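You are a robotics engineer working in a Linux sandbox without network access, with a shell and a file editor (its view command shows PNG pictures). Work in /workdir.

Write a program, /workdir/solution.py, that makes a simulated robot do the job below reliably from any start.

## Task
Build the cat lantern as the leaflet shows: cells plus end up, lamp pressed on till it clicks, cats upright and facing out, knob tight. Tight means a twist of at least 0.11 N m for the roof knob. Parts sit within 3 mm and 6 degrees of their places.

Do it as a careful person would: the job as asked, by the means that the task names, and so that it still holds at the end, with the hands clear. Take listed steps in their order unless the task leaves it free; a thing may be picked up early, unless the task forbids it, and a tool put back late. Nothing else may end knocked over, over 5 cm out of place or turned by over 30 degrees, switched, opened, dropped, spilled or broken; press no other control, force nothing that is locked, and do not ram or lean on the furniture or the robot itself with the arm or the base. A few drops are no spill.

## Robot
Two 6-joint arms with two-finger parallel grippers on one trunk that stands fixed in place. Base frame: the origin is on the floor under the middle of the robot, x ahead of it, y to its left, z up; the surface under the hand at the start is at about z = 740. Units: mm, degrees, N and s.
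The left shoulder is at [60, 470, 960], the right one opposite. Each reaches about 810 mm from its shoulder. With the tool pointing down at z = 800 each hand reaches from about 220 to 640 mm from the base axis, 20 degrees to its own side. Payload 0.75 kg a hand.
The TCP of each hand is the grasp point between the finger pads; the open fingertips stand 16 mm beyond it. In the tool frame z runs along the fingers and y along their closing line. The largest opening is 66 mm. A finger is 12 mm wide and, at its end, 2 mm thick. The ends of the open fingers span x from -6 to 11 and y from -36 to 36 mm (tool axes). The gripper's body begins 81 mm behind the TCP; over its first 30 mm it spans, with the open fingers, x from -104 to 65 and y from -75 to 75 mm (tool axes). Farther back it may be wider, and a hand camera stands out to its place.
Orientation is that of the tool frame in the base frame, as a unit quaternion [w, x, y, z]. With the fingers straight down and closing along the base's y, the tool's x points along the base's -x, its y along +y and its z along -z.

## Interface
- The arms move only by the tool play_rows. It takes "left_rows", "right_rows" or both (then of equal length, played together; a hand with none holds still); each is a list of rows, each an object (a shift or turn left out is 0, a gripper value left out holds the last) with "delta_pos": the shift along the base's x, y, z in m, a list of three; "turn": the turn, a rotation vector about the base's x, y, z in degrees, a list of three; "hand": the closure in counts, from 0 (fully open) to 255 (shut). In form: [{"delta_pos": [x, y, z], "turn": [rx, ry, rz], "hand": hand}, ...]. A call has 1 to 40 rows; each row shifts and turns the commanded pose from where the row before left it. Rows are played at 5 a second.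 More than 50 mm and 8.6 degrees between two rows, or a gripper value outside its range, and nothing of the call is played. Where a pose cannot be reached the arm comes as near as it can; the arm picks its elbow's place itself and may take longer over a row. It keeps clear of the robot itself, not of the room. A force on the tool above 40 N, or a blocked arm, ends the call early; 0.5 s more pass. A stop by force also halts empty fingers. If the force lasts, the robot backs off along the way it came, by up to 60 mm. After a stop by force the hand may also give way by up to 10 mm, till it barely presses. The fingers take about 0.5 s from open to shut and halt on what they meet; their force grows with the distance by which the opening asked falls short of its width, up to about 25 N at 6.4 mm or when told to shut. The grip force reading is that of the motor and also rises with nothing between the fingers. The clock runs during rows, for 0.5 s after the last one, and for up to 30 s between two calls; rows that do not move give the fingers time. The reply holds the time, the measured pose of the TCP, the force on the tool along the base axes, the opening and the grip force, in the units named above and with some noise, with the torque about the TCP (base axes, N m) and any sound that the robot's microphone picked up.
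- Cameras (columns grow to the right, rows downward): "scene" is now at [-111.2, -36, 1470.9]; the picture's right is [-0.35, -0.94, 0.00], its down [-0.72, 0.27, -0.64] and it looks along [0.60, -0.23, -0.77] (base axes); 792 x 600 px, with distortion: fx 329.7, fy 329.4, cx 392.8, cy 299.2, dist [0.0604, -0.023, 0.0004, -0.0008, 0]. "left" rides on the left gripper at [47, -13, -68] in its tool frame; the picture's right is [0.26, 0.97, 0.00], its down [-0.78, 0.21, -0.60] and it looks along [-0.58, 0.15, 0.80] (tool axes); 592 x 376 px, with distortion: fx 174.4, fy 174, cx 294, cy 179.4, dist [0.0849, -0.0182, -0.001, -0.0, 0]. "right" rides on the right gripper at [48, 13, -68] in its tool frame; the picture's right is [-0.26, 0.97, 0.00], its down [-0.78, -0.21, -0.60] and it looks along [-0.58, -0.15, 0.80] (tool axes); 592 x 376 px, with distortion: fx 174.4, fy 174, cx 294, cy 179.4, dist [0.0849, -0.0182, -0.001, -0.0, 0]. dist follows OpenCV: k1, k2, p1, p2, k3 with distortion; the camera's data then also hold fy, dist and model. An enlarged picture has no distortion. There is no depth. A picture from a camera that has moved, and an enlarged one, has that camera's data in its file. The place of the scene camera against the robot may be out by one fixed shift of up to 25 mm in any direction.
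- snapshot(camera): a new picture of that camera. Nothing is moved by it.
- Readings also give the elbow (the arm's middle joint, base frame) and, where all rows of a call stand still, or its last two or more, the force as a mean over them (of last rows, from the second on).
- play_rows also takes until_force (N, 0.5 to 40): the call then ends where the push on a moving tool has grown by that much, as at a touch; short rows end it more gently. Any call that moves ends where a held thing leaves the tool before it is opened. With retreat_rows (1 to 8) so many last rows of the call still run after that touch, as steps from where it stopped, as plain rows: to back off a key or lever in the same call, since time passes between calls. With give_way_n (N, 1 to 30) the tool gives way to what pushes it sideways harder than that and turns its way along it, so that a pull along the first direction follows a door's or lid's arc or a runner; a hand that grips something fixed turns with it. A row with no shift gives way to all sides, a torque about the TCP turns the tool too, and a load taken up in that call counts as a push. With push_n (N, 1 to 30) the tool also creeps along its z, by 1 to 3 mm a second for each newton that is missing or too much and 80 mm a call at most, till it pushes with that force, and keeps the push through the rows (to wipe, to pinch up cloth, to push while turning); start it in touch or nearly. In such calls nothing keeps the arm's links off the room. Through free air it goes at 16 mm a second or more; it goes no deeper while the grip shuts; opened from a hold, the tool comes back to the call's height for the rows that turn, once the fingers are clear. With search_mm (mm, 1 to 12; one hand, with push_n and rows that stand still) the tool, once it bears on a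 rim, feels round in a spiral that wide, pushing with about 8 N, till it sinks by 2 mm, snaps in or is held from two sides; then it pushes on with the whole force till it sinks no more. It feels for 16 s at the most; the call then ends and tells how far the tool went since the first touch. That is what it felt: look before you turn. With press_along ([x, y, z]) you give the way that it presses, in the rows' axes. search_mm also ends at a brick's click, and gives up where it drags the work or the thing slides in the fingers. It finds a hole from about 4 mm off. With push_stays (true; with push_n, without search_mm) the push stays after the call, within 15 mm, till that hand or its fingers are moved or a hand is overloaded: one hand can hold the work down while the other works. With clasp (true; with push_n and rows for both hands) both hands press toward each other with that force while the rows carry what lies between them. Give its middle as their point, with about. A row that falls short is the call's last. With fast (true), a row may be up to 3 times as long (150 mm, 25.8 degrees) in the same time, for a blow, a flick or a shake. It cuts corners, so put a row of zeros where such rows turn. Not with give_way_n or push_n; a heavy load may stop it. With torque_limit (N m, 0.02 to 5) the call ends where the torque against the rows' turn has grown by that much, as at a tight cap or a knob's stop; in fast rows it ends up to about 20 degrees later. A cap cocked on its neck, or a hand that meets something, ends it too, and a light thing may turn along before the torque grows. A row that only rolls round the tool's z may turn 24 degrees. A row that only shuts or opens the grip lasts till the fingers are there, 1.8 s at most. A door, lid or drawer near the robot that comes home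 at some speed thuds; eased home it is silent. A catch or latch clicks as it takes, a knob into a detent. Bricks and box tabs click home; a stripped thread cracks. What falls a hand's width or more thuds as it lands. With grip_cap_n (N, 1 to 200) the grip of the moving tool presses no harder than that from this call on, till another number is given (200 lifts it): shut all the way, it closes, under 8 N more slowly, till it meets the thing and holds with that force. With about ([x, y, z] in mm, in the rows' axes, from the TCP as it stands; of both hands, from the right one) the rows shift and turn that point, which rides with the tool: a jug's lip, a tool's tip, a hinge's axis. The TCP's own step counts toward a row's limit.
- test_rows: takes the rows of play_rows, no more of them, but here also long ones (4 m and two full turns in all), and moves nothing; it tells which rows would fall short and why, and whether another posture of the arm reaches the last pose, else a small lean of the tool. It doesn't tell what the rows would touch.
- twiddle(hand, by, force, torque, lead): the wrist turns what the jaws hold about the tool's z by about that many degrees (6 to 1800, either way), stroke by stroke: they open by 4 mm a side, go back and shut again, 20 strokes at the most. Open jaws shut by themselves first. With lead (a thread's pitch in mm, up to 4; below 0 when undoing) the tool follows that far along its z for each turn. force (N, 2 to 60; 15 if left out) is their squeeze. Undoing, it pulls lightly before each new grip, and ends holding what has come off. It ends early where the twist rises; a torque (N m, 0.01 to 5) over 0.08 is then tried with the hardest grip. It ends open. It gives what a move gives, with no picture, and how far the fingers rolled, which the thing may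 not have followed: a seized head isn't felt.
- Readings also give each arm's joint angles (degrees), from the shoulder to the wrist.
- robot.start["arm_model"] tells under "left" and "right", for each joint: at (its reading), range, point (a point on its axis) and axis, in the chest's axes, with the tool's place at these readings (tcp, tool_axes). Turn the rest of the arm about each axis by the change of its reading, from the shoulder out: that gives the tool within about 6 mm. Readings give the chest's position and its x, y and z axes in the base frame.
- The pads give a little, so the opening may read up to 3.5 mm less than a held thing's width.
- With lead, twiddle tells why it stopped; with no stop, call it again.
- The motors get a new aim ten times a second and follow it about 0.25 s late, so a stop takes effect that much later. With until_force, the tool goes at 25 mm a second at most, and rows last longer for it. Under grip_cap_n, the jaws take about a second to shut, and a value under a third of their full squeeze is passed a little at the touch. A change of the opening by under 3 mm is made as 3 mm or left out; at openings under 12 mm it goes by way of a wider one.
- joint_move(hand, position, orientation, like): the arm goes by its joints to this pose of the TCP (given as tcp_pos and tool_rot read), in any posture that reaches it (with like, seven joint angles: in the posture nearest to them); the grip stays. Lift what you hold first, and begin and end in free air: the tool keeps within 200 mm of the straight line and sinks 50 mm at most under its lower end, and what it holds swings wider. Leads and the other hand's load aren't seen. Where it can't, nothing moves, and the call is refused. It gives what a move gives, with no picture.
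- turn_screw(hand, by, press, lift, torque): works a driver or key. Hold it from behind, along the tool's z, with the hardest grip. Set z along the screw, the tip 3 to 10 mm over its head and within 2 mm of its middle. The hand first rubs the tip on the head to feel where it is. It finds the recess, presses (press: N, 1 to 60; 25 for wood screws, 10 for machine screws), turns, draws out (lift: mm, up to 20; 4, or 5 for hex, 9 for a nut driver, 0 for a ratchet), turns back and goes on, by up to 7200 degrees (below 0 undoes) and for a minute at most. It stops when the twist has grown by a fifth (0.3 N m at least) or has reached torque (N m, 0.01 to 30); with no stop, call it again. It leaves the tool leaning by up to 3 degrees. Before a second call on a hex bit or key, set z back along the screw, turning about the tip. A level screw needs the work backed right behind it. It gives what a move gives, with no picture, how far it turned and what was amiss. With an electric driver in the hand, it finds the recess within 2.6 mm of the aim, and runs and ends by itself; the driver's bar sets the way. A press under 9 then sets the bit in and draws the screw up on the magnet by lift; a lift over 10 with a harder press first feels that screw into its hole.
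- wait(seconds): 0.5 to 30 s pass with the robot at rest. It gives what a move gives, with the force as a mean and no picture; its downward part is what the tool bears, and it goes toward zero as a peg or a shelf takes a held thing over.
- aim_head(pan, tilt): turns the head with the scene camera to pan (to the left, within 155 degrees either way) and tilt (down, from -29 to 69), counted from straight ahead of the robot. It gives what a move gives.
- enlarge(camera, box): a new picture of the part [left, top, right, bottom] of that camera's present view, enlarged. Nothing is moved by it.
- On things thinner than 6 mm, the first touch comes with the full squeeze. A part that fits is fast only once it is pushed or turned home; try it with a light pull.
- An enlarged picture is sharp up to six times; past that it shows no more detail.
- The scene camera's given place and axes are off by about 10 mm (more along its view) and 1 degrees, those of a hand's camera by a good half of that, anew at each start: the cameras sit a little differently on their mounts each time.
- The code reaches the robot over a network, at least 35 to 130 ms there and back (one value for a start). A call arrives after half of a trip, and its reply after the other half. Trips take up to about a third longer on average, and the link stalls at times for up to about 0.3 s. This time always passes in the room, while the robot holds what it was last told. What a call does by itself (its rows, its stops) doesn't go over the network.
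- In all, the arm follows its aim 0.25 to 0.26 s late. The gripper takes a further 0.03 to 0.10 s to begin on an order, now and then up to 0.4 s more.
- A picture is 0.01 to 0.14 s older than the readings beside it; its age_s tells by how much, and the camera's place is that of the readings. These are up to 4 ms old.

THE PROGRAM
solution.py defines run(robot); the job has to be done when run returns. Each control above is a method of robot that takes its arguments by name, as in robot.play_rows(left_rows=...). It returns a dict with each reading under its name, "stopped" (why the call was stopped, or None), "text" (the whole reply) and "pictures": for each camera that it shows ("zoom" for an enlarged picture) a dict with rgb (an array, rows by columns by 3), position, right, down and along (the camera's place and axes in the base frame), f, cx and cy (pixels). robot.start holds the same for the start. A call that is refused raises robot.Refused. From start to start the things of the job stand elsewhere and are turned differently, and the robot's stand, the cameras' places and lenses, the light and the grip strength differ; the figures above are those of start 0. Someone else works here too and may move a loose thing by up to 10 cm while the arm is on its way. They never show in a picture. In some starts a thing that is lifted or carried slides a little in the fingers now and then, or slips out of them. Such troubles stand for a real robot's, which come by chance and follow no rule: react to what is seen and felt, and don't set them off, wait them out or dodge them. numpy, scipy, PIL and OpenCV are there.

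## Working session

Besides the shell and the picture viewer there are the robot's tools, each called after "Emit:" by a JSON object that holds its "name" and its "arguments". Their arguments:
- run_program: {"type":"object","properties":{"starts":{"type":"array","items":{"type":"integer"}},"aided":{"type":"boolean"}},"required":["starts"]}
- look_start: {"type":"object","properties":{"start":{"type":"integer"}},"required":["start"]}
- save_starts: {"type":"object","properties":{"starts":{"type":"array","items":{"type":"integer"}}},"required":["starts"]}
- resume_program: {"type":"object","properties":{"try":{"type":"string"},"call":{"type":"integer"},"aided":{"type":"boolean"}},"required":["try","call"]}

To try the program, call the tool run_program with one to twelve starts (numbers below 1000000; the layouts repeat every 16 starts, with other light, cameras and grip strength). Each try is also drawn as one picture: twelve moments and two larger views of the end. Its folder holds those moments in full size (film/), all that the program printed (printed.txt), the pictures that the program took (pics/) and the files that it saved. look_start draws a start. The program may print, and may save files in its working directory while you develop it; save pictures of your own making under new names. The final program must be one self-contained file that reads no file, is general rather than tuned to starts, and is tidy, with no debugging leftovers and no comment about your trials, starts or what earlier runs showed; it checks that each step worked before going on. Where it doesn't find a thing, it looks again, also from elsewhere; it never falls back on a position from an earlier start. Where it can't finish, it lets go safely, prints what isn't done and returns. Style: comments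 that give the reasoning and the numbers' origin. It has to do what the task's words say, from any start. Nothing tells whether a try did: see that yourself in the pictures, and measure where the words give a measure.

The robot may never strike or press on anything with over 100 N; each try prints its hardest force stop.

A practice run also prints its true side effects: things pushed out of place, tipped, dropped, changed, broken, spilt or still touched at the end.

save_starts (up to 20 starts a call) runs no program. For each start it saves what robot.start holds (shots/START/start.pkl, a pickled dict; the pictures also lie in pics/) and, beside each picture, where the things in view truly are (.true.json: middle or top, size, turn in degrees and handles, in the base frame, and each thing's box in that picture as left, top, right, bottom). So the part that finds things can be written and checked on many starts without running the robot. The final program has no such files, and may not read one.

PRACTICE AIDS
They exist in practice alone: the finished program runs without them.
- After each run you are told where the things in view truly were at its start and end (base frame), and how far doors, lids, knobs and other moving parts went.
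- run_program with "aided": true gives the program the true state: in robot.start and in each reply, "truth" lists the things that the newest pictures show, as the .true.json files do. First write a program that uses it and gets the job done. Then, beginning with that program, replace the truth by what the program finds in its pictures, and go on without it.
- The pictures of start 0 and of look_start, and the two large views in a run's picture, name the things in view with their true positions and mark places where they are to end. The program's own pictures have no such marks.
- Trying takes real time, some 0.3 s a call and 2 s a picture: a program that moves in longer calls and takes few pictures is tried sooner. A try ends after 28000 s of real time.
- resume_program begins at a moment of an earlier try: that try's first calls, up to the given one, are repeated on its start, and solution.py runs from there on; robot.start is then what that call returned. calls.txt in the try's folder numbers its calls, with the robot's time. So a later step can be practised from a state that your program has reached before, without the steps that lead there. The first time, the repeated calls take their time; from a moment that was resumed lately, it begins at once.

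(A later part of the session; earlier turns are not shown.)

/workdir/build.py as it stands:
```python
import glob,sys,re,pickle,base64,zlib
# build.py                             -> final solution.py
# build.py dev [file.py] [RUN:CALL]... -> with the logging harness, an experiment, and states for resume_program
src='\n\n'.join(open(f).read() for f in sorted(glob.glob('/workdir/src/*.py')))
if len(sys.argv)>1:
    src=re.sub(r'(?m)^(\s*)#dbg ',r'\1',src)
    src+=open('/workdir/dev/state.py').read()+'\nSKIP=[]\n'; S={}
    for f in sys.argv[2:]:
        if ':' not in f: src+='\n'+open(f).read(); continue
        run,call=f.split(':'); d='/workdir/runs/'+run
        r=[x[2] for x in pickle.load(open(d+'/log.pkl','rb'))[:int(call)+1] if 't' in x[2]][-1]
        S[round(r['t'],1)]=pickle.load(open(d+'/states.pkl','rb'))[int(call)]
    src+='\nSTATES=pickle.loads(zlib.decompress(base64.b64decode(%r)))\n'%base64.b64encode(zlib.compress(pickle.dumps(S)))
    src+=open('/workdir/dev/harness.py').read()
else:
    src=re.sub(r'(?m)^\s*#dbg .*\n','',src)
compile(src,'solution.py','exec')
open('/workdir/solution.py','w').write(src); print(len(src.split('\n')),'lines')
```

```bash
cd /workdir && python build.py && cp solution.py old/solution_pre024.py && cd dev && (nohup python p3.py 0 1 2 3 4 5 6 7 > pa.txt 2>&1 &) ; cd /workdir/dev && (nohup python p3.py 8 9 10 11 12 13 14 15 > pb.txt 2>&1 &) ; cd /workdir; cat src/60_bench.py
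```

```text
2475 lines
# ---------------------------------------------------------------- looking and moving at the bench

class Trouble(Exception):
    """A step did not work."""


def pointing(azimuth, tilt, roll=0):
    """The tool's axes when it leans out by tilt toward azimuth, rolled about its own z."""
    return about(2, azimuth) @ about(1, 180 - tilt) @ about(2, roll)


def around(point, size):
    """The corners of a box that reaches so far from a point."""
    return point + (np.indices((2, 2, 2)).reshape(3, -1).T * 2 - 1) * np.array(size)


class Bench:
    """The robot, the board before it and the things that are known to be there."""

    def __init__(self, robot):
        self.robot = robot
        self.arms = [Arm(robot, 'right'), Arm(robot, 'left')]
        self.eye = Frame(np.eye(4))
        self.deck = Frame(np.eye(4), shape=DECK)
        self.board, self.base = Frame(at(), shape=BOARD), Frame(at(), shape=BASE)
        self.leaflet = Frame(at(*LEAFLET_REST), shape=WEDGE)
        self.parts, self.surveyed = kit_in_holders(), False

    def other(self, arm):
        return self.arms[arm is self.arms[0]]

    def solids(self):
        return [self.board, self.base, self.deck, *self.parts, *self.arms[0].body, *self.arms[1].body]

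    def room(self, without=(), besides=()):
        things = [p for p in self.parts if p.parent is None and p not in without]
        return Room([self.board, self.base, self.deck, self.leaflet, *things, *besides])

    def look(self, arm, points=None, most=6):
        """A picture from an arm's camera, or the scene camera, enlarged on these points."""
        name, camera = (arm.side, arm.camera) if arm else ('scene', self.eye)
        lens = self.robot.start['pictures'][name]
        size = np.array(lens['rgb'].shape[1::-1])
        middle, half = size / 2, size / 2
        if points is not None:
            seen = carry(inv(camera.place()), points)
            flat = np.clip(seen[:, :2] / np.maximum(seen[:, 2:], 1), -2, 2)
            pixels = flat * (1 + lens['dist'][0] * (flat ** 2).sum(1, keepdims=True)) * lens['f']
            pixels = np.clip(pixels + [lens['cx'], lens['cy']], 0, size)
            half = half * np.clip(((np.ptp(pixels, axis=0) + 12) / size).max(), 1 / most, 1)
            middle = np.clip((pixels.min(0) + pixels.max(0)) / 2, half, size - half)
        reply = self.robot.enlarge(camera=name, box=np.round(np.r_[middle - half, middle + half]).astype(int).tolist())
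        return View(reply['pictures']['zoom'], camera)

    def rest_joints(self, arm):
        """Beside the board's end and high over it, where the arm hides nothing from the scene camera."""
        return joints_for(pose((235, 20 * arm.sign, 110), pointing(0, 10)))

    def rest(self, arm):
        if np.abs(arm.q - self.rest_joints(arm)).max() > 3:
            self.travel(arm, self.rest_joints(arm))

    def passable(self, arm, path, room, crowd, berth):
        """Whether the arm and what it holds keep clear along these joint readings, by this share of the margins."""
        poses = np.array([arm.tool_at(q) for q in path])
        tips, roots, palm = hand_points(arm.side, arm.width)
        load = [carry(p.T, p.points) for p in self.parts if p.parent is arm.tool]
        forearms = np.array([T @ arm.wrist(q) for T, q in zip(poses, path)])
        bodies = [(poses, np.concatenate([tips[::3], roots, *load]), 4), (poses, palm, 6),
                  (forearms, FOREARM_POINTS, 10)]
        # Fast rows cut corners, so the farther from its ends, the wider a berth the path needs.
        gone = norm(poses[:, None, :3, 3] - poses[[0, -1], :3, 3], axis=2).min(1)
        for frames, points, least in bodies:
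            for far, margin in ((-1, least), (15, 8), (30, 12), (45, 18)):
                if not room.clear(frames[1:][gone[1:] > far], points, int(margin * berth)).all():
                    return False
            placed = points[::3] @ frames[:, :3, :3].transpose(0, 2, 1) + frames[:, None, :3, 3]
            gaps = crowd.query(placed, distance_upper_bound=41)[0].min(1)
            if (gaps < np.clip(gone * 0.6, 10, 40) * berth)[1:].any():
                return False
        return True

    def route(self, arm, goal):
        """The stops and the pace of a way to these joint readings: straight, over the things or round them."""
        room, other = self.room(), self.other(arm)
        crowd = cKDTree(np.concatenate(
            [carry(other.tool.T, np.concatenate(hand_points(other.side, other.width))),
             carry(other.forearm.T, FOREARM_POINTS),
             *(carry(p.place(), p.points) for p in self.parts if p.parent is other.tool)]))

        def moved(q, rise, back):
            T = arm.tool_at(q)
            for inward in range(0, 200, 15):
                near = arm.joints(shifted(T, Z * rise - T[:3, 2] * back - inward * heading(q[0])))
                if near[2] > LOWEST[2]:
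                    break
            return np.clip(near, LOWEST, HIGHEST)

        detours = [[]]
        for rise, back in ((50, 0), (0, 70), (100, 0), (50, 120), (160, 0)):
            first, last = moved(arm.q, rise, back), moved(goal, rise, back)
            detours += [[first], [last], [first, last]]
        detours += [[first, self.rest_joints(arm), last] for first, last in detours[3::3]]
        # Among tall things the hand may have to go and come along its fingers.
        outs, ins = ([], [moved(arm.q, 0, 35)]), ([goal], [moved(goal, 0, 35), goal])
        routes = [out + detour + last for detour in detours for out in outs for last in ins]
        # Where there is no wide way, a narrow one is taken slowly.
        for berth, stops in ((berth, stops) for berth in (1, 0.5) for stops in routes):
            # About 10 mm lie between the checked poses, by how far a degree of each joint takes the hand.
            path = np.concatenate([np.linspace(a, b, int(np.abs((b - a) * [9, 9, 7, 4, 4, 2]).max() / 10) + 2)[1:]
                                   for a, b in zip([arm.q] + stops, stops)])
            if self.passable(arm, np.r_[[arm.q], path], room, crowd, berth):
                #dbg dbg('travel',arm.side,len(stops),goal,'NARROW'*(berth<1))
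                return stops, berth ** 1.5
        return None

    def get_clear(self, arm):
        """Lifts a hand, and what it holds, straight out from among the things."""
        load = [carry(part.place(), part.points) for part in self.parts if part.parent is arm.tool]
        points = np.concatenate([carry(arm.tool.T, hand_points(arm.side, arm.width)[0]), *load])
        rise = (self.room().height(points, 12) - points[:, 2]).max() + 8
        #dbg if rise>0: dbg('GET CLEAR',arm.side,rise)
        if rise > 0:
            arm.slide(shifted(arm.tool.T, Z * rise), 6, free=False)

    def travel(self, arm, goal):
        """Takes an arm to these joint readings.  A hand that is hemmed in rises first."""
        arm.goal, way = goal, self.route(arm, goal)
        if way is None:
            self.get_clear(arm)
            way = self.route(arm, goal)
        if way is None:
            raise Trouble(f'no clear way for the {arm.side} arm')
        if arm.swing(*way)['stopped']:
            raise Trouble(f'the {arm.side} arm met something on its way')

    def find_board(self):
        """Clears the view, and finds the board with the scene camera."""
        for arm in self.arms:
            arm.swing([self.rest_joints(arm)])
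        self.robot.aim_head(pan=0, tilt=50)
        for _ in range(3):
            picture = self.robot.enlarge(camera='scene', box=[132, 90, 660, 490])['pictures']['zoom']
            # The search spans 220 mm round the middle of both arms' reach, over a table 740 mm high.
            self.eye.T = at(-430, 60, TABLE_Z - 740) @ camera_pose(picture)
            things = [self.board, self.base, *self.parts]
            if register(View(picture, self.eye), self.eye, things, [], 220) > 0.45:
                break
        else:
            raise Trouble('the board with the kit is not in view')
        self.find_leaflet(View(picture, self.eye))
        self.deck.T = self.eye.T @ inv(camera_pose(picture))
        self.deck.T = at(*self.deck.T[:2, 3], TABLE_Z - 740, bearing(self.deck.T[:, 0]))
        for arm in self.arms:
            arm.stand = self.deck.T @ arm.shoulder
            arm.update()

    def find_leaflet(self, view):
        """Puts the leaflet in place of the wedge that has stood for it."""
        tries = [Frame(at(*LEAFLET_REST) @ at(y=y), spread((20, 25, 0.3), (0.1, 0.5, 6)), shape=LEAFLET)
                 for y in (-60, 0, 60)]
        fits = [fit([view], [leaflet], [leaflet], self.parts)[0] for leaflet in tries]
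        #dbg dbg('leaflet',fits,tries[np.argmax(fits)].T[:3,3])
        if max(fits) > 0.75:
            self.leaflet = tries[np.argmax(fits)]

    def calibrate(self, arm):
        """Looks at the board with the wrist in several postures."""
        things = [self.board, self.base, *self.parts]
        aim = np.array([10, 190, 20] if arm.sign > 0 else [0, -40, 10])
        outward = bearing(aim - arm.stand[:3, 3])
        for aside, tilt, roll in ((0, 25, 0), (0, 45, 75), (50, 40, -20), (-45, 35, 10), (0, 15, -80), (0, 55, -10)):
            R = pointing(outward + aside * arm.sign, tilt, roll)
            poses = np.array([pose(aim - R[:, 2] * far, R) for far in range(150, 330, 15)])
            good = self.room().takes_hand(poses, arm.side, WIDEST, (60, 60, 60))
            good &= room_in_joints(arm.joints(poses)) > 0
            if not good.any():
                continue
            self.travel(arm, arm.joints(poses[good][0]))
            view = self.look(arm, around(aim, (110, 110, 20)), most=1.6)
            if arm.sightings:
                arm.tool.cov = arm.tool_doubt()
                agree, _, (arm.tool.cov,) = fit([view], things, [arm.tool], self.solids())
            else:
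                agree = register(view, arm.tool, things, arm.body, 100)
            #dbg dbg('cal',arm.side,agree,change_of(arm.tool_at(arm.q),arm.tool.T)); keep(view,things,self.solids(),'cal')
            if agree > 0.45:
                arm.calibrate()
            arm.update()
        if len(arm.sightings) < 4:
            raise Trouble(f'the {arm.side} camera does not make out the board')
        self.deck.T = arm.base() @ inv(arm.shoulder)

    def vantage(self, arm, point, eyes):
        """Joint readings that put an arm's camera at one of these places, with the point in plain view."""
        outward = bearing(point - arm.stand[:3, 3])
        turns = np.array([pointing(outward + aside, tilt, roll) for aside in (0, -40, 40, -90, 90)
                          for tilt in range(0, 80, 15) for roll in range(-150, 151, 30)])
        poses = np.tile(np.eye(4), (len(eyes), len(turns), 1, 1))
        poses[..., :3, :3] = turns
        poses[..., :3, 3] = np.array(eyes)[:, None] - turns @ arm.camera.T[:3, 3]
        poses = poses.reshape(-1, 4, 4)
        # The fingers fill the picture's lower part, so the point should show well above its middle.
        lenses = poses @ arm.camera.T
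        seen = unit(((point - lenses[:, :3, 3])[:, None] @ lenses[:, :3, :3])[:, 0])
        aslant = np.arccos(seen @ unit(np.array([0, -0.42, 1]))) / RAD
        q = arm.joints(poses)
        cost = aslant + 0.1 * np.abs(q - arm.q).max(1) + 10 * (np.arange(len(poses)) // len(turns))
        good = np.flatnonzero((aslant < 20) & (room_in_joints(q) > 0))
        good = good[self.room().takes_hand(poses[good], arm.side, arm.width, (25, 25, 25))]
        return q[good[np.argmin(cost[good])]] if len(good) else None

    def covers(self):
        """The robot's own parts, which may hide things."""
        return [self.deck, *self.arms[0].body, *self.arms[1].body]

    def known(self):
        """The things whose edges should show in a picture."""
        return [self.board, self.base, *self.parts] + [self.leaflet] * (self.leaflet.shape is LEAFLET)

    def locate_tool(self, arm, view):
        """Finds an arm's pose from the known things in a view of its camera, and learns from it.

        Returns False if the things should show in the view, but do not.
        """
        arm.tool.cov = arm.tool_doubt() + SCATTER
        things = [self.board, self.base, *(p for p in self.parts if p.parent is None)]
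        agree, count, (cov,) = fit([view], things, [arm.tool], self.solids())
        #dbg dbg('  tool',arm.side,agree,count,change_of(arm.tool_at(arm.q),arm.tool.T))
        if agree < 0.45 or count < 150:
            arm.update()
            return count < 150
        seen, arm.tool.cov = arm.camera.place(), cov
        arm.calibrate()
        arm.anchor(seen)
        return True

    def follow_board(self):
        """The board slides under a sideways push of some newtons; then all else moves against it."""
        view = self.look(None, around(0 * Z, (BOARD_X, BOARD_Y, 0)))
        room = Frame(np.eye(4))
        view.camera = Frame(self.eye.T, parent=room)
        for shift, far in ((1.5, False), (12, False), (5, True)):
            room.T, room.cov = np.eye(4), spread((shift, shift, 0.02), (0.002, 0.002, shift / 6))
            if far:
                room.T = board_offsets(view, [self.board, self.base], self.covers(), 120, range(-30, 31, 3))[0]
            agree = fit([view], [self.board, self.base], [room], self.solids())[0]
            if agree > 0.5:
                break
        moved = norm(change_of(np.eye(4), room.T) * [1, 1, 0, 0, 0, BOARD_Y * RAD])
        #dbg if moved>.3 or agree<.6: dbg('  board',agree,change_of(np.eye(4), room.T))
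        if agree > 0.5 and moved > 0.7:
            for arm in self.arms:
                arm.shift(room.T)
            beside = [p for p in self.parts if p.parent is None and (np.abs(p.middle()[:2]) > [BOARD_X, BOARD_Y]).any()]
            for thing in [self.eye, self.deck, self.leaflet, *beside]:
                thing.T = room.T @ thing.T

    def overview(self):
        """Enlarged pictures of the whole table from the scene camera, whose pose they refine."""
        for arm in self.arms:
            self.rest(arm)
            # Wide open, the fingers hide least from the hand's camera.
            if arm.width < WIDEST - 2:
                arm.grip(WIDEST)
        if self.surveyed:
            self.follow_board()
        self.surveyed = True
        views = [self.look(None, around((x, y, 0), (120, 165, 0))).freeze(self.covers())
                 for x in (-125, 85) for y in (-330, 0, 330)]
        for _ in range(2):
            self.eye.cov = transfer(self.eye.T) @ spread(1.5, 0.5) @ transfer(self.eye.T).T
            fit(views, [self.board, self.base, *self.parts], [self.eye], [], wide=False)
        return views

    def near_view(self, arm, point, eyes, size):
        """A view round a point from the first of these places that an arm's camera reaches, in a list; else none."""
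        q = self.vantage(arm, point, eyes)
        if q is None:
            return []
        try:
            self.rest(self.other(arm))
            self.travel(arm, q)
        except Trouble:
            return []
        view = self.look(arm, around(point, size), most=3)
        self.locate_tool(arm, view)
        return [note_light(view.freeze(self.covers()), self.board, self.known())]

    def views_from_above(self, points):
        """Views of these points of the table, each taken by the nearer arm."""
        views = []
        for arm in self.arms:
            for point in (np.array([x, y, 10]) for x, y in points if (y > 50) == (arm.sign > 0)):
                home = unit((arm.stand[:3, 3] - point) * [1, 1, 0])
                eyes = [point + Z * 220 + home * k for k in (0, 50, 100, 160)]
                views += self.near_view(arm, point, eyes, (125, 125, 20))
        return views

    def second_look(self, part):
        """A slanting view of a part from near by, from a side where little hides it."""
        room, points, middle = Room(self.known()), carry(part.T, part.points[::7]), part.middle()

        def hidden(eye):
            lines = points + np.linspace(0.02, 1, 60)[:, None, None] * (eye - points)
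            return round((room.height(lines) > lines[..., 2]).any(0).mean(), 1)

        eyes = sorted((middle + (110 + part.shape.radius) * unit(heading(azimuth) + Z * slope)
                       for slope in (1, 2) for azimuth in range(0, 360, 30)), key=hidden)
        arms = sorted(self.arms, key=lambda arm: norm(arm.stand[:3, 3] - middle))
        size = 30 + part.shape.radius
        return self.near_view(arms[0], middle, eyes, size) or self.near_view(arms[1], middle, eyes, size)

    def search(self, wanted, hints):
        """Looks for parts of the wanted kinds, first at the hints.  Returns those found, and strikes them off."""
        found, doubtful, checked = [], [], []
        points = [(x, y) for x, ys in ((-150, (-300, -70, 140, 350)), (90, (-300, -70, 140, 300, 420))) for y in ys]
        for hint in hints:
            hint.cov = doubt_at(hint, 1.5, (2, 2, 6))
        if hints:
            points.sort(key=lambda point: norm(point - hints[0].middle()[:2]))
        elsewhere = [(x, y) for x in (-190, -30, 140) for y in (-400, -185, 35, 245, 450)]
        tiles = [note_light(view, self.board, self.known()) for view in self.overview()]
        views = list(tiles)

        def is_new(part, others):
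            return part.kind in wanted and not any(overlap(part, other) for other in others)

        def take(searched, least, hints):
            """Accepts the guesses that rate over least, and keeps weaker ones for a second look."""
            room = Room([thing for thing in self.known() if thing not in found])
            for seen, part in identify(wanted, searched, views, self.known(), room, hints) if wanted else []:
                if seen > least and is_new(part, self.parts):
                    #dbg dbg('found',part.kind.name,seen,part.middle(),angle_between(part.T[:3,2],Z))
                    wanted.remove(part.kind)
                    self.parts.append(part)
                    found.append(part)
                elif seen > 0.2:
                    doubtful.append((seen, part))

        # Stray edges of like colour can bear out nearly half of an outline, so a sure find needs more than that.
        for batch in (points[:2], points[2:], elsewhere) if hints else (points, elsewhere):
            above = self.views_from_above(batch) if wanted else []
            views += above
            for k, searched in enumerate([tiles] + [[view] for view in above]):
                take(searched, 0.56, () if k else hints)
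            most = len(checked) + 2 + 2 * len(wanted)
            for seen, part in sorted(doubtful, key=lambda guess: -guess[0]):
                if len(checked) < most and is_new(part, self.parts + [c for c in checked if c.kind is part.kind]):
                    #dbg dbg('doubtful',part.kind.name,seen,part.middle(),angle_between(part.T[:3,2],Z))
                    checked.append(part)
                    near = self.second_look(part)
                    #dbg for v in near: keep(v,[part],self.known(),'second')
                    views += near
                    take(near, 0.5, [part])
        take(views, 0.42, [*hints, *checked])
        return found

    def find(self, kinds, hints=()):
        """Finds a part for each of these kinds.  hints are parts in poses where one may well be."""
        wanted, found = list(kinds), []
        # A thing that is moved during a search shows in two places, and is only found by the next.
        for _ in range(2):
            found += self.search(wanted, hints)
            if not wanted:
                return found
        raise Trouble(f'a {wanted[0].name} is nowhere to be seen')

    def measure(self, arm, part, guesses, bearers=(), focus=None):
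        """Measures a part against an arm's tool; returns whether it is made out.

        guesses are poses with their covariances, the likeliest first; a later one has to fit clearly
        better.  The hand's camera gives the finest measure across its view, and the scene camera the depth.
        """
        part.T = guesses[0][0]
        wide = self.look(arm, around(part.middle(), 110), most=1.6)
        if not self.locate_tool(arm, wide):
            self.follow_board()
            self.locate_tool(arm, wide)
        points = np.concatenate([carry(part.place() @ inv(part.T) @ T, part.points[::5]) for T, _ in guesses])
        views = [self.look(None, points), self.look(arm, np.r_[points, around(part.middle(), 20)], most=5)]
        if focus is not None:
            views.append(self.look(arm, focus, most=5))
        # The scene camera's pose was found on the board, and holds less well high over it.
        eye = views[0].camera = Frame(self.eye.T, spread(0.3 + max(part.middle()[2], 0) / 300, 0.001))
        solids, weights = self.solids(), [0.5, 1, 1][:len(views)]

        def agreement():
            agree = [Outline(view, [part], solids).agreement() for view in views]
            #dbg part.note=[(round(float(a.mean()),2),len(a)) for a in agree if len(a)]
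            # Seen edge on, a panel looks the same however it has tipped; so no view may speak against it.
            if part.kind is PANELS and any(len(a) > 60 and a.mean() < 0.33 for a in agree):
                return 0
            return np.dot(weights, [a.sum() for a in agree]) / (np.dot(weights, [len(a) for a in agree]) + 15)

        tried = []
        for part.T, part.cov in guesses:
            fit(views, [part], [part], solids)
            if part.kind is PANELS and find_slide(part, views, solids):
                fit(views, [part], [part], solids, wide=False)
            tried.append((agreement() - 0.05 * bool(tried), part.T, part.cov))
            if max(t[0] for t in tried) > (0.6 if tried[1:] and part.kind is not PANELS else 0.82):
                break
        _, part.T, part.cov = max(tried, key=lambda t: t[0])
        if part.kind is POSTS:
            find_slide(part, views, solids)
            if focus is None:
                find_spin(part, views, solids)
        for bearer in bearers:
            fit(views, [bearer], [bearer], solids)
        arm.tool.cov = SCATTER
        things = [self.board, self.base, part, *bearers]
        fit(views + [wide], things, [arm.tool, eye, part, *bearers], solids, wide=False)
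        arm.anchor(arm.camera.place())
        seen = agreement() > 0.42
        #dbg dbg('  measure',part.kind.name,part.note,np.array([t[0] for t in tried]),change_of(guesses[0][0],part.T))
        #dbg for v in views: keep(v,things,solids,part.kind.name)
        if not seen:
            part.T = guesses[0][0]
        return seen
```

```bash
cd /workdir && cat src/70_building.py | head -260
```

```text
# ---------------------------------------------------------------- building

class Lost(Trouble):
    """A part is not where it was thought to be."""

    def __init__(self, part):
        super().__init__(f'the {part.kind.name} is not where it was')
        self.part = part


def doubt_in_hand(part, shift, angle):
    """A held part's covariance.  Between the pads it can slide, and swing about their closing line."""
    J = transfer(pose(-PINCH) @ part.T)
    return J @ spread((shift, 0.6, shift), (0.8, angle, 2)) @ J.T


def guided(seat, bearers, height):
    """A seat, shifted and turned as far as its guides stand off their own seats at a height over it."""
    if not bearers:
        return seat
    meant = np.concatenate([around([*b.seat[:2, 3], seat[2, 3] + height], (3, 3, 0)) for b in bearers])
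    found = np.concatenate([carry(b.T @ inv(b.seat), points) for b, points in zip(bearers, meant.reshape(-1, 8, 3))])
    a, b = ((points - points.mean(0)) @ [1, 1j, 0] for points in (meant, found))
    yaw = np.angle((b * a.conj()).sum()) / RAD
    return pose(found.mean(0) * [1, 1, 0]) @ at(yaw=yaw) @ pose(-meant.mean(0) * [1, 1, 0]) @ seat


def nearest_turn(part, seat):
    """The seat, turned as the part's shape allows to where the part is."""
    return min(seat @ part.kind.turns, key=lambda T: norm(T[:3, 0] - part.T[:3, 0]))


def sits(part, seat):
    """Whether a part is at its seat, within the task's 3 mm and 6 degrees."""
    kind, seat = part.kind, nearest_turn(part, seat)
    miss = change_of(seat, part.T)
    heights = (carry(part.T, part.points) - carry(seat, part.points))[:, 2] - kind.proud / 2
    # A cell shows little of its ends, so its height is measured less well.
    return (norm(miss[:2]) < 2.5 and norm(miss[3:5]) < 5 and (abs(miss[5]) < 6 or kind.folds == 24)
            and np.abs(heights).max() < 3 + kind.proud / 2 + (kind is CELLS))


class Builder:
    """Takes the parts one by one to their seats, and checks each move by sight and touch."""

    def __init__(self, robot):
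        self.bench = Bench(robot)
        self.undone = [kind.name for kind, seats in STEPS for _ in seats] + ['tightening the knob']

    def holder(self, part):
        """The arm whose fingers still hold a part.  The pads give by up to 3.5 mm, on the thin panels by 1.2."""
        return next((arm for arm in self.bench.arms
                     if part.parent is arm.tool and arm.width > max(part.width - 5, 0.8)), None)

    def check_held(self, part):
        if self.holder(part) is None:
            raise Lost(part)

    def measure_held(self, arm, part, bearers=(), focus=None):
        """Measures a part in the hand: first as if it had stayed put, then as if it had slid."""
        self.check_held(part)
        guesses = [(part.T, doubt_in_hand(part, *doubt)) for doubt in ((0.7, 0.8), (2, 4), (5, 14))]
        if not self.bench.measure(arm, part, guesses, bearers, focus):
            raise Trouble(f'the {part.kind.name} cannot be made out in the hand')
        if norm(change_of(guesses[0][0], part.T)[3:]) > 15:
            raise Trouble(f'the {part.kind.name} has turned in the fingers')

    def take(self, arm, part, grip, width, most=200):
        """With the open hand BACK mm from a part: measures it, reaches for it and shuts the fingers.

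        Returns the part's pose in the tool's frame.
        """
        cov = part.cov
        for last in (False, False, True):
            if not self.bench.measure(arm, part, [(part.T, cov), (part.T, 9 * cov)]):
                raise Lost(part)
            miss = change_of(arm.tool.T, part.place() @ grip @ at(z=-BACK))
            if norm(miss[:3]) > 20 or norm(miss[3:]) > 15:
                raise Trouble(f'the {part.kind.name} has moved')
            if last or norm(miss[:2]) < 2.5 and norm(miss[3:]) < 4:
                break
            arm.slide(part.place() @ grip @ at(z=-BACK))
        goal = part.place() @ grip
        arm.slide(goal @ at(z=-14), 8)
        ahead = np.zeros(3)
        for slack in (1.4, 1.4, 1.7, 2, 2.5, 3):
            stopped = arm.slide(goal @ pose(ahead), 8, free=False)['stopped']
            miss = change_of(goal, arm.tool.T)
            #dbg dbg('  reached',ahead,miss,arm.force)
            if stopped or norm(miss[:3]) < slack:
                break
            # About half of a miss is chance.  The rest is made up for, but by too little to press hard.
            ahead = np.clip(ahead - miss[:3] / 2, -4, 4)
        if norm(miss[:3]) < 3:
            if part.kind is PANELS and width > 10:
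                # A flat panel offers 3 mm of edge, so the tips feel for the ground; and it must not buckle.
                arm.slide(goal @ pose(ahead + Z * 2), 2, free=False, push=2)
                miss, most = change_of(goal, arm.tool.T), 8
            arm.grip(0, most)
            #dbg dbg('gripped',part.kind.name,arm.width,change_of(goal,arm.tool.T),arm.force)
            if max(width - 4, 0.8) < arm.width < width + 1.5:
                # The pads centre the part and square it to themselves.
                return inv(nudged(grip, miss * [1, 0, 1, 0, 1, 0]))
            arm.grip(opened(width))
        arm.slide(goal @ at(z=-BACK), free=False)
        raise Trouble(f'the fingers did not get hold of the {part.kind.name}')

    def come_near(self, arm, T, width):
        """Brings an arm's open hand BACK mm from a tool pose, with the other arm out of the way."""
        self.bench.rest(self.bench.other(arm))
        arm.grip(opened(width))
        self.bench.travel(arm, arm.joints(T @ at(z=-BACK)))

    def pick(self, part, arm, grip, width):
        """Takes a part and lifts it clear of its neighbours."""
        self.come_near(arm, part.T @ grip, width)
        part.cov = doubt_at(part, (2, 2, 0.7), (1.5, 1.5, 3))
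        held = self.take(arm, part, grip, width)
        rise = headroom(part.kind, part.T, self.bench.room([part]))
        part.parent, part.T, part.width, part.astray = arm.tool, held, width, True
        arm.slide(shifted(arm.tool.T, Z * rise), 7)
        self.check_held(part)

    def let_go(self, arm, part):
        arm.grip(opened(part.width))
        part.attach(None)
        arm.slide(arm.tool.T @ at(z=-BACK), 8, free=False)

    def hand_over(self, giver, part, meeting, grip, width):
        """Passes a part to the other hand.  The giver opens only once the taker has hold of it."""
        bench, taker = self.bench, self.bench.other(giver)
        bench.travel(giver, giver.joints(meeting))
        self.measure_held(giver, part)
        taker.grip(opened(width))
        bench.travel(taker, taker.joints(part.place() @ grip @ at(z=-BACK)))
        part.cov = doubt_at(part, 1.5, 0.7)
        held = self.take(taker, part, grip, width)
        giver.grip(opened(part.width))
        part.parent, part.T, part.width = taker.tool, held, width
        giver.slide(giver.tool.T @ at(z=-BACK - 20), 10)
        self.measure_held(taker, part)

    def set_down(self, arm, part, spot):
        """Stands a held part on the board, pressing lightly so that it surely bears there."""
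        self.bench.travel(arm, arm.joints(shifted(spot, Z * 25) @ inv(part.T)))
        self.measure_held(arm, part)
        arm.slide(shifted(spot, Z * 5) @ inv(part.T), 6)
        arm.slide(shifted(spot, -Z) @ inv(part.T), 2, free=False, push=1)
        #dbg dbg('SET DOWN',part.kind.name,change_of(spot,part.place()),arm.force)
        self.let_go(arm, part)
        part.T = at(*part.T[:2, 3], 0, bearing(part.T[:3, 0]))

    def read_cat(self, arm, panel):
        """Shows a held panel's faces to the scene camera, and turns its frame to match the cat."""
        bench = self.bench
        point = np.array([-100, bench.deck.T[1, 3] + 120 * arm.sign, 200])
        toward = unit(bench.eye.T[:3, 3] - point)
        turns = pointing(*np.mgrid[0:360:20, 0:121:15, 0:360:20].reshape(3, -1))
        joints = arm.joints(pose(point - turns @ carry(panel.T, PANEL.middle), turns))
        # The hand has to stay beside the panel or behind it.
        costs = strain(arm, joints) + np.where(turns[..., 2] @ toward > -0.4, 0, np.inf)
        for face in (panel.T[:3, 0], -panel.T[:3, 0]):
            k = np.argmin(costs + (angle_between(turns @ face, toward) / 20) ** 2)
            bench.travel(arm, joints[k])
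            self.measure_held(arm, panel)
            view = bench.look(None, carry(panel.place(), panel.points))
            others = [thing for thing in bench.solids() if thing is not panel]
            likeness = [cat_likeness(view, Part(PANELS, panel.place() @ flip), others) for flip in FLIPS]
            #dbg dbg('CAT',np.array(likeness)); keep(view,[panel],others,'cat')
            if max(likeness) > 0.55:
                panel.T, panel.unread = panel.T @ FLIPS[np.argmax(likeness)], False
                return
        raise Trouble('the cat on a panel cannot be made out')

    def guides(self, kind, seat):
        """The seated parts that guide a part to this seat."""
        found = [p for p in self.bench.parts
                 if p.kind is kind.bearer and norm((p.seat - seat)[:2, 3]) < kind.shape.radius]
        for part in found:
            part.cov = spread(0.3, (0.8, 0.8, 1)) if part.kind is POSTS else spread((1, 1, 0.5), (0.5, 0.5, 1))
        return found

    def lower(self, arm, part, seat, drop):
        """Brings a held part over its seat and lets it down, feeling and looking whether it goes in."""
        bench, kind, ahead, touches = self.bench, part.kind, np.zeros(3), 0

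        def aim(height):
            """The pictures may be a millimetre off; so after two vain touches the aim goes round at that distance."""
            aside = heading(137 * touches) * (touches > 1 and kind is not KNOBS)
            return shifted(guided(seat, self.guides(kind, seat), height), Z * height + aside)

        def reached():
            return (part.place() - seat)[2, 3]

        def sink(height, pace, push=0):
            """Goes toward a height over the seat; returns the height that the part has reached."""
            free = min(height, reached()) > kind.entry + 2
            arm.slide(shifted(aim(height), ahead * (height < kind.entry + 2)) @ inv(part.T), pace, free, push)
            self.check_held(part)
            #dbg dbg('  down',height,push,(part.place()-aim(height))[:3,3],arm.force)
            return reached()

        def in_line(slack):
            """Looks at the part's lower end, and tells whether it is within slack mm of its way down."""
            lowest = carry(part.place(), part.points[part.points[:, 2] < 8])
            focus = np.r_[lowest, around(carry(seat, Z * kind.entry), 16)]
            self.measure_held(arm, part, self.guides(kind, seat), focus)
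            miss = change_of(aim(reached()), part.place())
            #dbg dbg('  line',miss,reached())
            return norm(miss[:2]) < slack and norm(miss[3:]) < 4

        def goes_in():
            """Each move strays by half a millimetre, so a few light pushes also feel round for the way in."""
            if sink(kind.caught + 0.5, 2) < kind.caught:
                return True
            ahead[:2] = np.clip(ahead[:2] + (aim(kind.caught) - part.place())[:2, 3] / 2, -2, 2)
            return any(sink(kind.caught + 1.5 - push, 2, push) < kind.caught for push in (2, 3, 4))

        rise = max(headroom(kind, seat, bench.room()), kind.entry + 8) + 6
        bench.travel(arm, arm.joints(aim(rise) @ inv(part.T)))
        self.measure_held(arm, part, self.guides(kind, seat))
        for _ in range(7):
            # The thread takes the knob at a touch, and it would then lift the roof; so it is only shifted.
            hooked = touches * (kind is KNOBS)
            sink(kind.caught if hooked else kind.entry + 5, 6)
            if hooked or in_line(2.5):
                if goes_in() and in_line(1.8 + hooked / 3 if kind is KNOBS else 3) and reached() < kind.caught + 1.5:
                    break
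                #dbg dbg('BLOCKED',kind.name)
                touches += 1
                bench.follow_board()
        else:
            sink(rise, 6)
            raise Trouble(f'the {kind.name} does not go into its seat')
        bottom = kind.proud + drop
        for height in np.linspace(kind.caught, bottom, int((kind.caught - bottom) / 18) + 2)[1:]:
            if sink(height, 4) > height + 6:
                return
        for push in () if drop else (2, 5):
            if sink(bottom - 1, 2, push) < bottom + 1:
                return

    def check_seated(self, arm, part, seat, height):
        """Measures a part that was let go: first as if it sat right, this high over its seat, then as if it did not."""
        self.bench.follow_board()
        guide = guided(seat, self.guides(part.kind, seat), 0)
        guesses = [(shifted(guide, Z * (height + rise - 1)), spread((shift, shift, rise), angle))
                   for shift, rise, angle in ((0.6, 1, 1), (2, 8, 5))]
        if not self.bench.measure(arm, part, guesses):
            raise Lost(part)
        #dbg dbg('SEATED',part.kind.name,change_of(seat,part.T))
        if not sits(part, seat):
            raise Trouble(f'the {part.kind.name} does not sit right')

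    def bring(self, part, ways):
        """Takes a held part to its seat, or to a spot on the way; by the other hand where that is better."""
        bench, kind = self.bench, part.kind
        for more in (1, 0, 0, 0):
            self.check_held(part)
            arm, grip = self.holder(part), inv(part.T)
```

```bash
cd /workdir && cat src/70_building.py | tail -n +261
```

```text
            bench.rest(bench.other(arm))
            if part.unread and part.width < 10:
                return self.read_cat(arm, part)
            direct, (_, k, d) = best_of(place_efforts(arm, bench.room(), kind, ways.seat, grip[None], part.width))
            relayed, stop = best_of(ways.relay(arm, grip[None], part.width))
            passing = ways.meeting(arm, grip, part.width, more) if min(direct, relayed) > PASSING else (np.inf,)
            #dbg dbg('bring',arm.side,direct,kind.drops[d],relayed,passing[0])
            if passing[0] < min(direct, relayed):
                self.hand_over(arm, part, *passing[1:])
            elif relayed < direct:
                return self.set_down(arm, part, ways.spots[stop[0]] @ kind.turns[stop[2]])
            elif np.isfinite(direct):
                seat = ways.seat @ kind.turns[k]
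                self.lower(arm, part, seat, kind.drops[d])
                if kind is KNOBS:
                    # It hangs loosely on the stud's end till the thread has taken it.
                    self.turn_knob(arm, part.place()[:3, 3], -1)
                self.let_go(arm, part)
                return self.check_seated(arm, part, seat, kind.proud)
            else:
                break
        raise Trouble(f'no hand can bring the {kind.name} to its place')

    def clicked(self):
        return any(word in sound for arm in self.bench.arms for sound in arm.sounds for word in ('snap', 'click'))

    def snap_lamp(self, lamp, seat):
        """Presses ever harder on the lamp's disc, with a fingertip on each side of its boss, till it clicks."""
        bench = self.bench
        # The disc is 8 mm thick, and the tips stand 16 mm beyond the TCP.
        turns = np.array([pointing(azimuth, tilt, roll - azimuth) for tilt in (0, 2, 4, 7, 11)
                          for azimuth in range(0, 360, 30 if tilt else 360) for roll in range(0, 360, 15)])
        poses = pose(carry(lamp.T, Z * 8) - turns @ [PINCH[0], 0, 16], turns)
        moves = [(0, 0, True), (0, BACK, True)]
        costs = np.array([effort(arm, bench.room([lamp]), poses, 16, moves) for arm in bench.arms])
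        cost, (a, k) = best_of(costs + angle_between(turns[..., 2], -Z) / 2)
        if np.isinf(cost):
            raise Trouble('no hand reaches the lamp from above')
        arm, before = bench.arms[a], lamp.T
        #dbg dbg('UPON',arm.side,cost,angle_between(poses[k,:3,2],-Z))
        self.come_near(arm, poses[k], 16)
        if not bench.measure(arm, lamp, [(lamp.T, spread((0.7, 0.7, 1.5), 1))]):
            raise Lost(lamp)
        touch = shifted(poses[k], (lamp.T - before)[:3, 3])
        arm.slide(touch @ at(z=-14), 8)
        arm.slide(touch, 4, free=False)
        # Push fits take up to 45 N.
        for force in range(16, 49, 4):
            stopped = arm.follow([arm.joints(touch @ at(z=1))] * 4, False, force)['stopped']
            #dbg dbg('  press',force,change_of(touch,arm.tool.T)[:3],arm.force,arm.sounds)
            if stopped or self.clicked():
                break
        arm.slide(touch @ at(z=-BACK), 8, free=False)
        self.check_seated(arm, lamp, seat, 0)
        if not self.clicked() and (force < 36 or (lamp.T - seat)[2, 3] > LAMPS.proud / 2):
            raise Trouble('the lamp does not click home')

    def turn_knob(self, arm, axis, way):
        """Turns the held knob by one stroke, pushing lightly; returns whether it has met the roof."""
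        path = stroke(arm, axis, arm.tool.T, way)
        stopped = len(path) and arm.follow(path, False, 3, torque_limit=0.1 if way < 0 else 0.5)['stopped']
        #dbg dbg('STROKE',arm.side,len(path)*8,axis,arm.q,arm.twist,arm.force,str(stopped)[:20])
        return bool(stopped) or arm.twist > 0.1

    def wring_knob(self, arm, axis):
        """Turns the held knob on by single degrees, pressing the roof into the frame; returns whether it is tight."""
        twists = []
        for q in arm.joints(screwed(arm.tool.T, axis, -np.arange(25))):
            arm.send([arm.command_for(q, push=5)])
            twists.append(arm.twist)
            #dbg dbg('  twist',arm.twist,arm.tool.T[:3,3],arm.force)
            # The wrist's friction adds about 0.06 N m to a reading and its noise 0.03, so a mean of
            # 0.22 over three readings is safely over the 0.11 that is asked.
            if sum(twists[-3:]) > 3 * 0.22:
                # The twist has taken the roof to the end of its play.  Unpressed, it follows back to the middle.
                arm.follow(arm.joints(screwed(arm.tool.T, axis, np.arange(1, 4))), False)
                return True
        return False

    def tighten_knob(self, knob):
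        """Screws the knob down, stroke by stroke: some six turns.  The last degrees get a grip of their own."""
        bench, way, down, knob.width = self.bench, -1, False, KNOBS.widths[0]
        for _ in range(45):
            knob.T, knob.cov = at(*knob.T[:3, 3]), spread((0.7, 0.7, 1), 1)
            try:
                arm, grip = best_stroke(bench, knob, way, down)
                self.come_near(arm, knob.T @ grip, knob.width)
                # At 12 N the pads slip on the knob at under 0.2 N m, which spares the thread.
                held = self.take(arm, knob, grip, knob.width, 200 if down or way > 0 else 12)
                axis, height = (arm.tool.T @ held)[:3, 3], (knob.T - knob.seat)[2, 3]
                #dbg dbg('KNOB',height,angle_between(knob.T[:3,2],Z),'lean',angle_between(arm.tool.T[:3,2],-Z),down)
                tight = down and self.wring_knob(arm, axis)
                down = not down and (self.turn_knob(arm, axis, way) or height < 0.7) and way < 0
                self.let_go(arm, knob)
                # If it is tight but high, it or the roof is askew, and it is backed off by a stroke.
                way = 1 if tight else -1
                if tight:
                    self.check_seated(arm, knob, knob.seat, 0)
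                    if (knob.T - knob.seat)[2, 3] < 2:
                        return
            except Trouble:
                #dbg dbg('TROUBLE knob',traceback.format_exc()[-120:])
                self.shun()
        raise Trouble('the knob does not get tight')

    def shun(self):
        """Has the arms keep away from the postures in which they last worked."""
        for arm in self.bench.arms:
            if arm.goal is not None and norm(arm.goal - self.bench.rest_joints(arm)) > 0:
                arm.shunned.append(arm.goal)

    def note_fall(self, part):
        """Takes a part that has slipped to lie straight below."""
        points = carry(part.place(), part.points)
        fall = max((points[:, 2] - self.bench.room().height(points)).min(), 0)
        part.parent, part.T = None, shifted(part.place(), -Z * fall)

    def seek(self, lost, seat):
        """Finds a part anew: where it was, in its seat, back in its holder, or anywhere else."""
        bench, kind = self.bench, lost.kind
        bench.parts.remove(lost)
        hints = [Part(kind, T) for T in (lost.T, shifted(seat, Z * kind.proud), lost.home) if T is not None]
        if kind is PANELS:
            # A panel that tips in its rack leans by about 40 degrees over an end of the slot.
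            hints += [Part(kind, pose(carry(lost.home, PANEL.middle) + [0, 16.5 * side, 5.5], turn(X * -40 * side))
                           @ pose(-PANEL.middle)) for side in (1, -1)]
        part, = bench.find([kind], hints)
        part.home, part.astray, part.unread = lost.home, True, kind is PANELS

    def recover(self, trouble, seat):
        """Readies another try, in other postures.  What has slipped or been moved is sought anew."""
        #dbg dbg('TROUBLE',trouble)
        self.shun()
        lost = trouble.part if isinstance(trouble, Lost) and not self.holder(trouble.part) else None
        for arm in self.bench.arms:
            for part in self.bench.parts:
                if part.parent is arm.tool and not self.holder(part):
                    # The fingers may have shut again on a thin end of it.
                    arm.grip(opened(part.width))
                    self.note_fall(part)
                    lost = part
        for arm in self.bench.arms:
            self.bench.get_clear(arm)
        if lost:
            self.seek(lost, seat)

    def advance(self, ordered):
        """Takes a part a stage nearer to the first of these seats; returns whether it is there and fast."""
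        bench, kind, seat = self.bench, ordered[0].kind, ordered[0].seat
        spare = [p for p in bench.parts if p.kind is kind and p.seat is None]
        astray = [p for p in spare if p.astray]
        for part in astray:
            if part.parent is None and sits(part, seat):
                if kind is LAMPS and not self.clicked():
                    self.snap_lamp(part, seat)
                part.seat, part.astray = nearest_turn(part, seat), False
                return True
        ways = Ways(bench, kind, seat, bench.room(astray), parking(bench, kind) if kind.stands else [])
        part = next((p for p in astray if p.parent), None)
        if part is None:
            # A part that has strayed goes first, unless it is hemmed in till others are gone.
            plans = [ways] + ordered[1:]
            choice = astray and choose(bench, plans, astray) or choose(bench, plans, spare)
            if not choice:
                raise Trouble(f'no hand can bring a {kind.name} to its place')
            part, *how = choice
            #dbg dbg('CHOSE',kind.name,part.middle(),how[0].side,'tilt',angle_between(how[1][:3,2],-Z),carry(how[1],PINCH))
            self.pick(part, *how)
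        self.bring(part, ways)
        return False

    def fill(self, ordered):
        """Puts a part in the first of these seats, in as many stages and tries as that takes, up to 16."""
        reason = Trouble(f'a {ordered[0].kind.name} does not get to its seat')
        #dbg mark(self.bench)
        for _ in range(16):
            try:
                if self.advance(ordered):
                    return
            except Trouble as trouble:
                reason = trouble
                self.recover(trouble, ordered[0].seat)
        raise reason

    def survey(self):
        """Finds the board, calibrates both arms against it, and finds the parts that have no fixed place."""
        bench = self.bench
        bench.find_board()
        for arm in bench.arms:
            bench.calibrate(arm)
            bench.rest(arm)
        bench.find([CELLS, CELLS, CELLS, LAMPS, DIFFUSERS, ROOFS, KNOBS])

    def build(self):
        bench = self.bench
        self.survey()
        for kind, seats in STEPS:
            #dbg seats=[s for s in seats if kind not in SKIP and not any(p.seat is not None and p.kind is kind and norm((p.seat-s)[:3,3])<1 for p in bench.parts)]
            #dbg if not seats: continue
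            ordered = in_order(bench, kind, seats)
            while ordered:
                self.fill(ordered)
                ordered.pop(0)
                self.undone.remove(kind.name)
                for arm in bench.arms:
                    arm.shunned.clear()
        self.tighten_knob(next(part for part in bench.parts if part.kind is KNOBS))

    def withdraw(self):
        """Sets down what is still held, on a free spot if that can be reached, and clears the hands."""
        bench = self.bench
        for arm in bench.arms:
            for part in [p for p in bench.parts if self.holder(p) is arm]:
                spots = [spot @ at(yaw=yaw) for spot in parking(bench, part.kind) for yaw in range(0, 360, 15)]
                spots = np.reshape(spots, (-1, 4, 4))
                cost, k = best_of(effort(arm, bench.room(), spots @ inv(part.T), part.width, letting_down(25, 0)))
                with suppress(Trouble):
                    if np.isfinite(cost):
                        self.set_down(arm, part, spots[k])
                if part.parent:
                    self.let_go(arm, part)
        for arm in bench.arms:
            with suppress(Trouble):
                bench.rest(arm)


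def run(robot):
    builder = Builder(robot)
    try:
        builder.build()
        print('The lantern is built.')
    except (Trouble, robot.Refused) as trouble:
        #dbg dbg('GAVE UP',trouble)
        print(f'Stopped: {trouble}.  Not done:', ', '.join(builder.undone))
    builder.withdraw()
```

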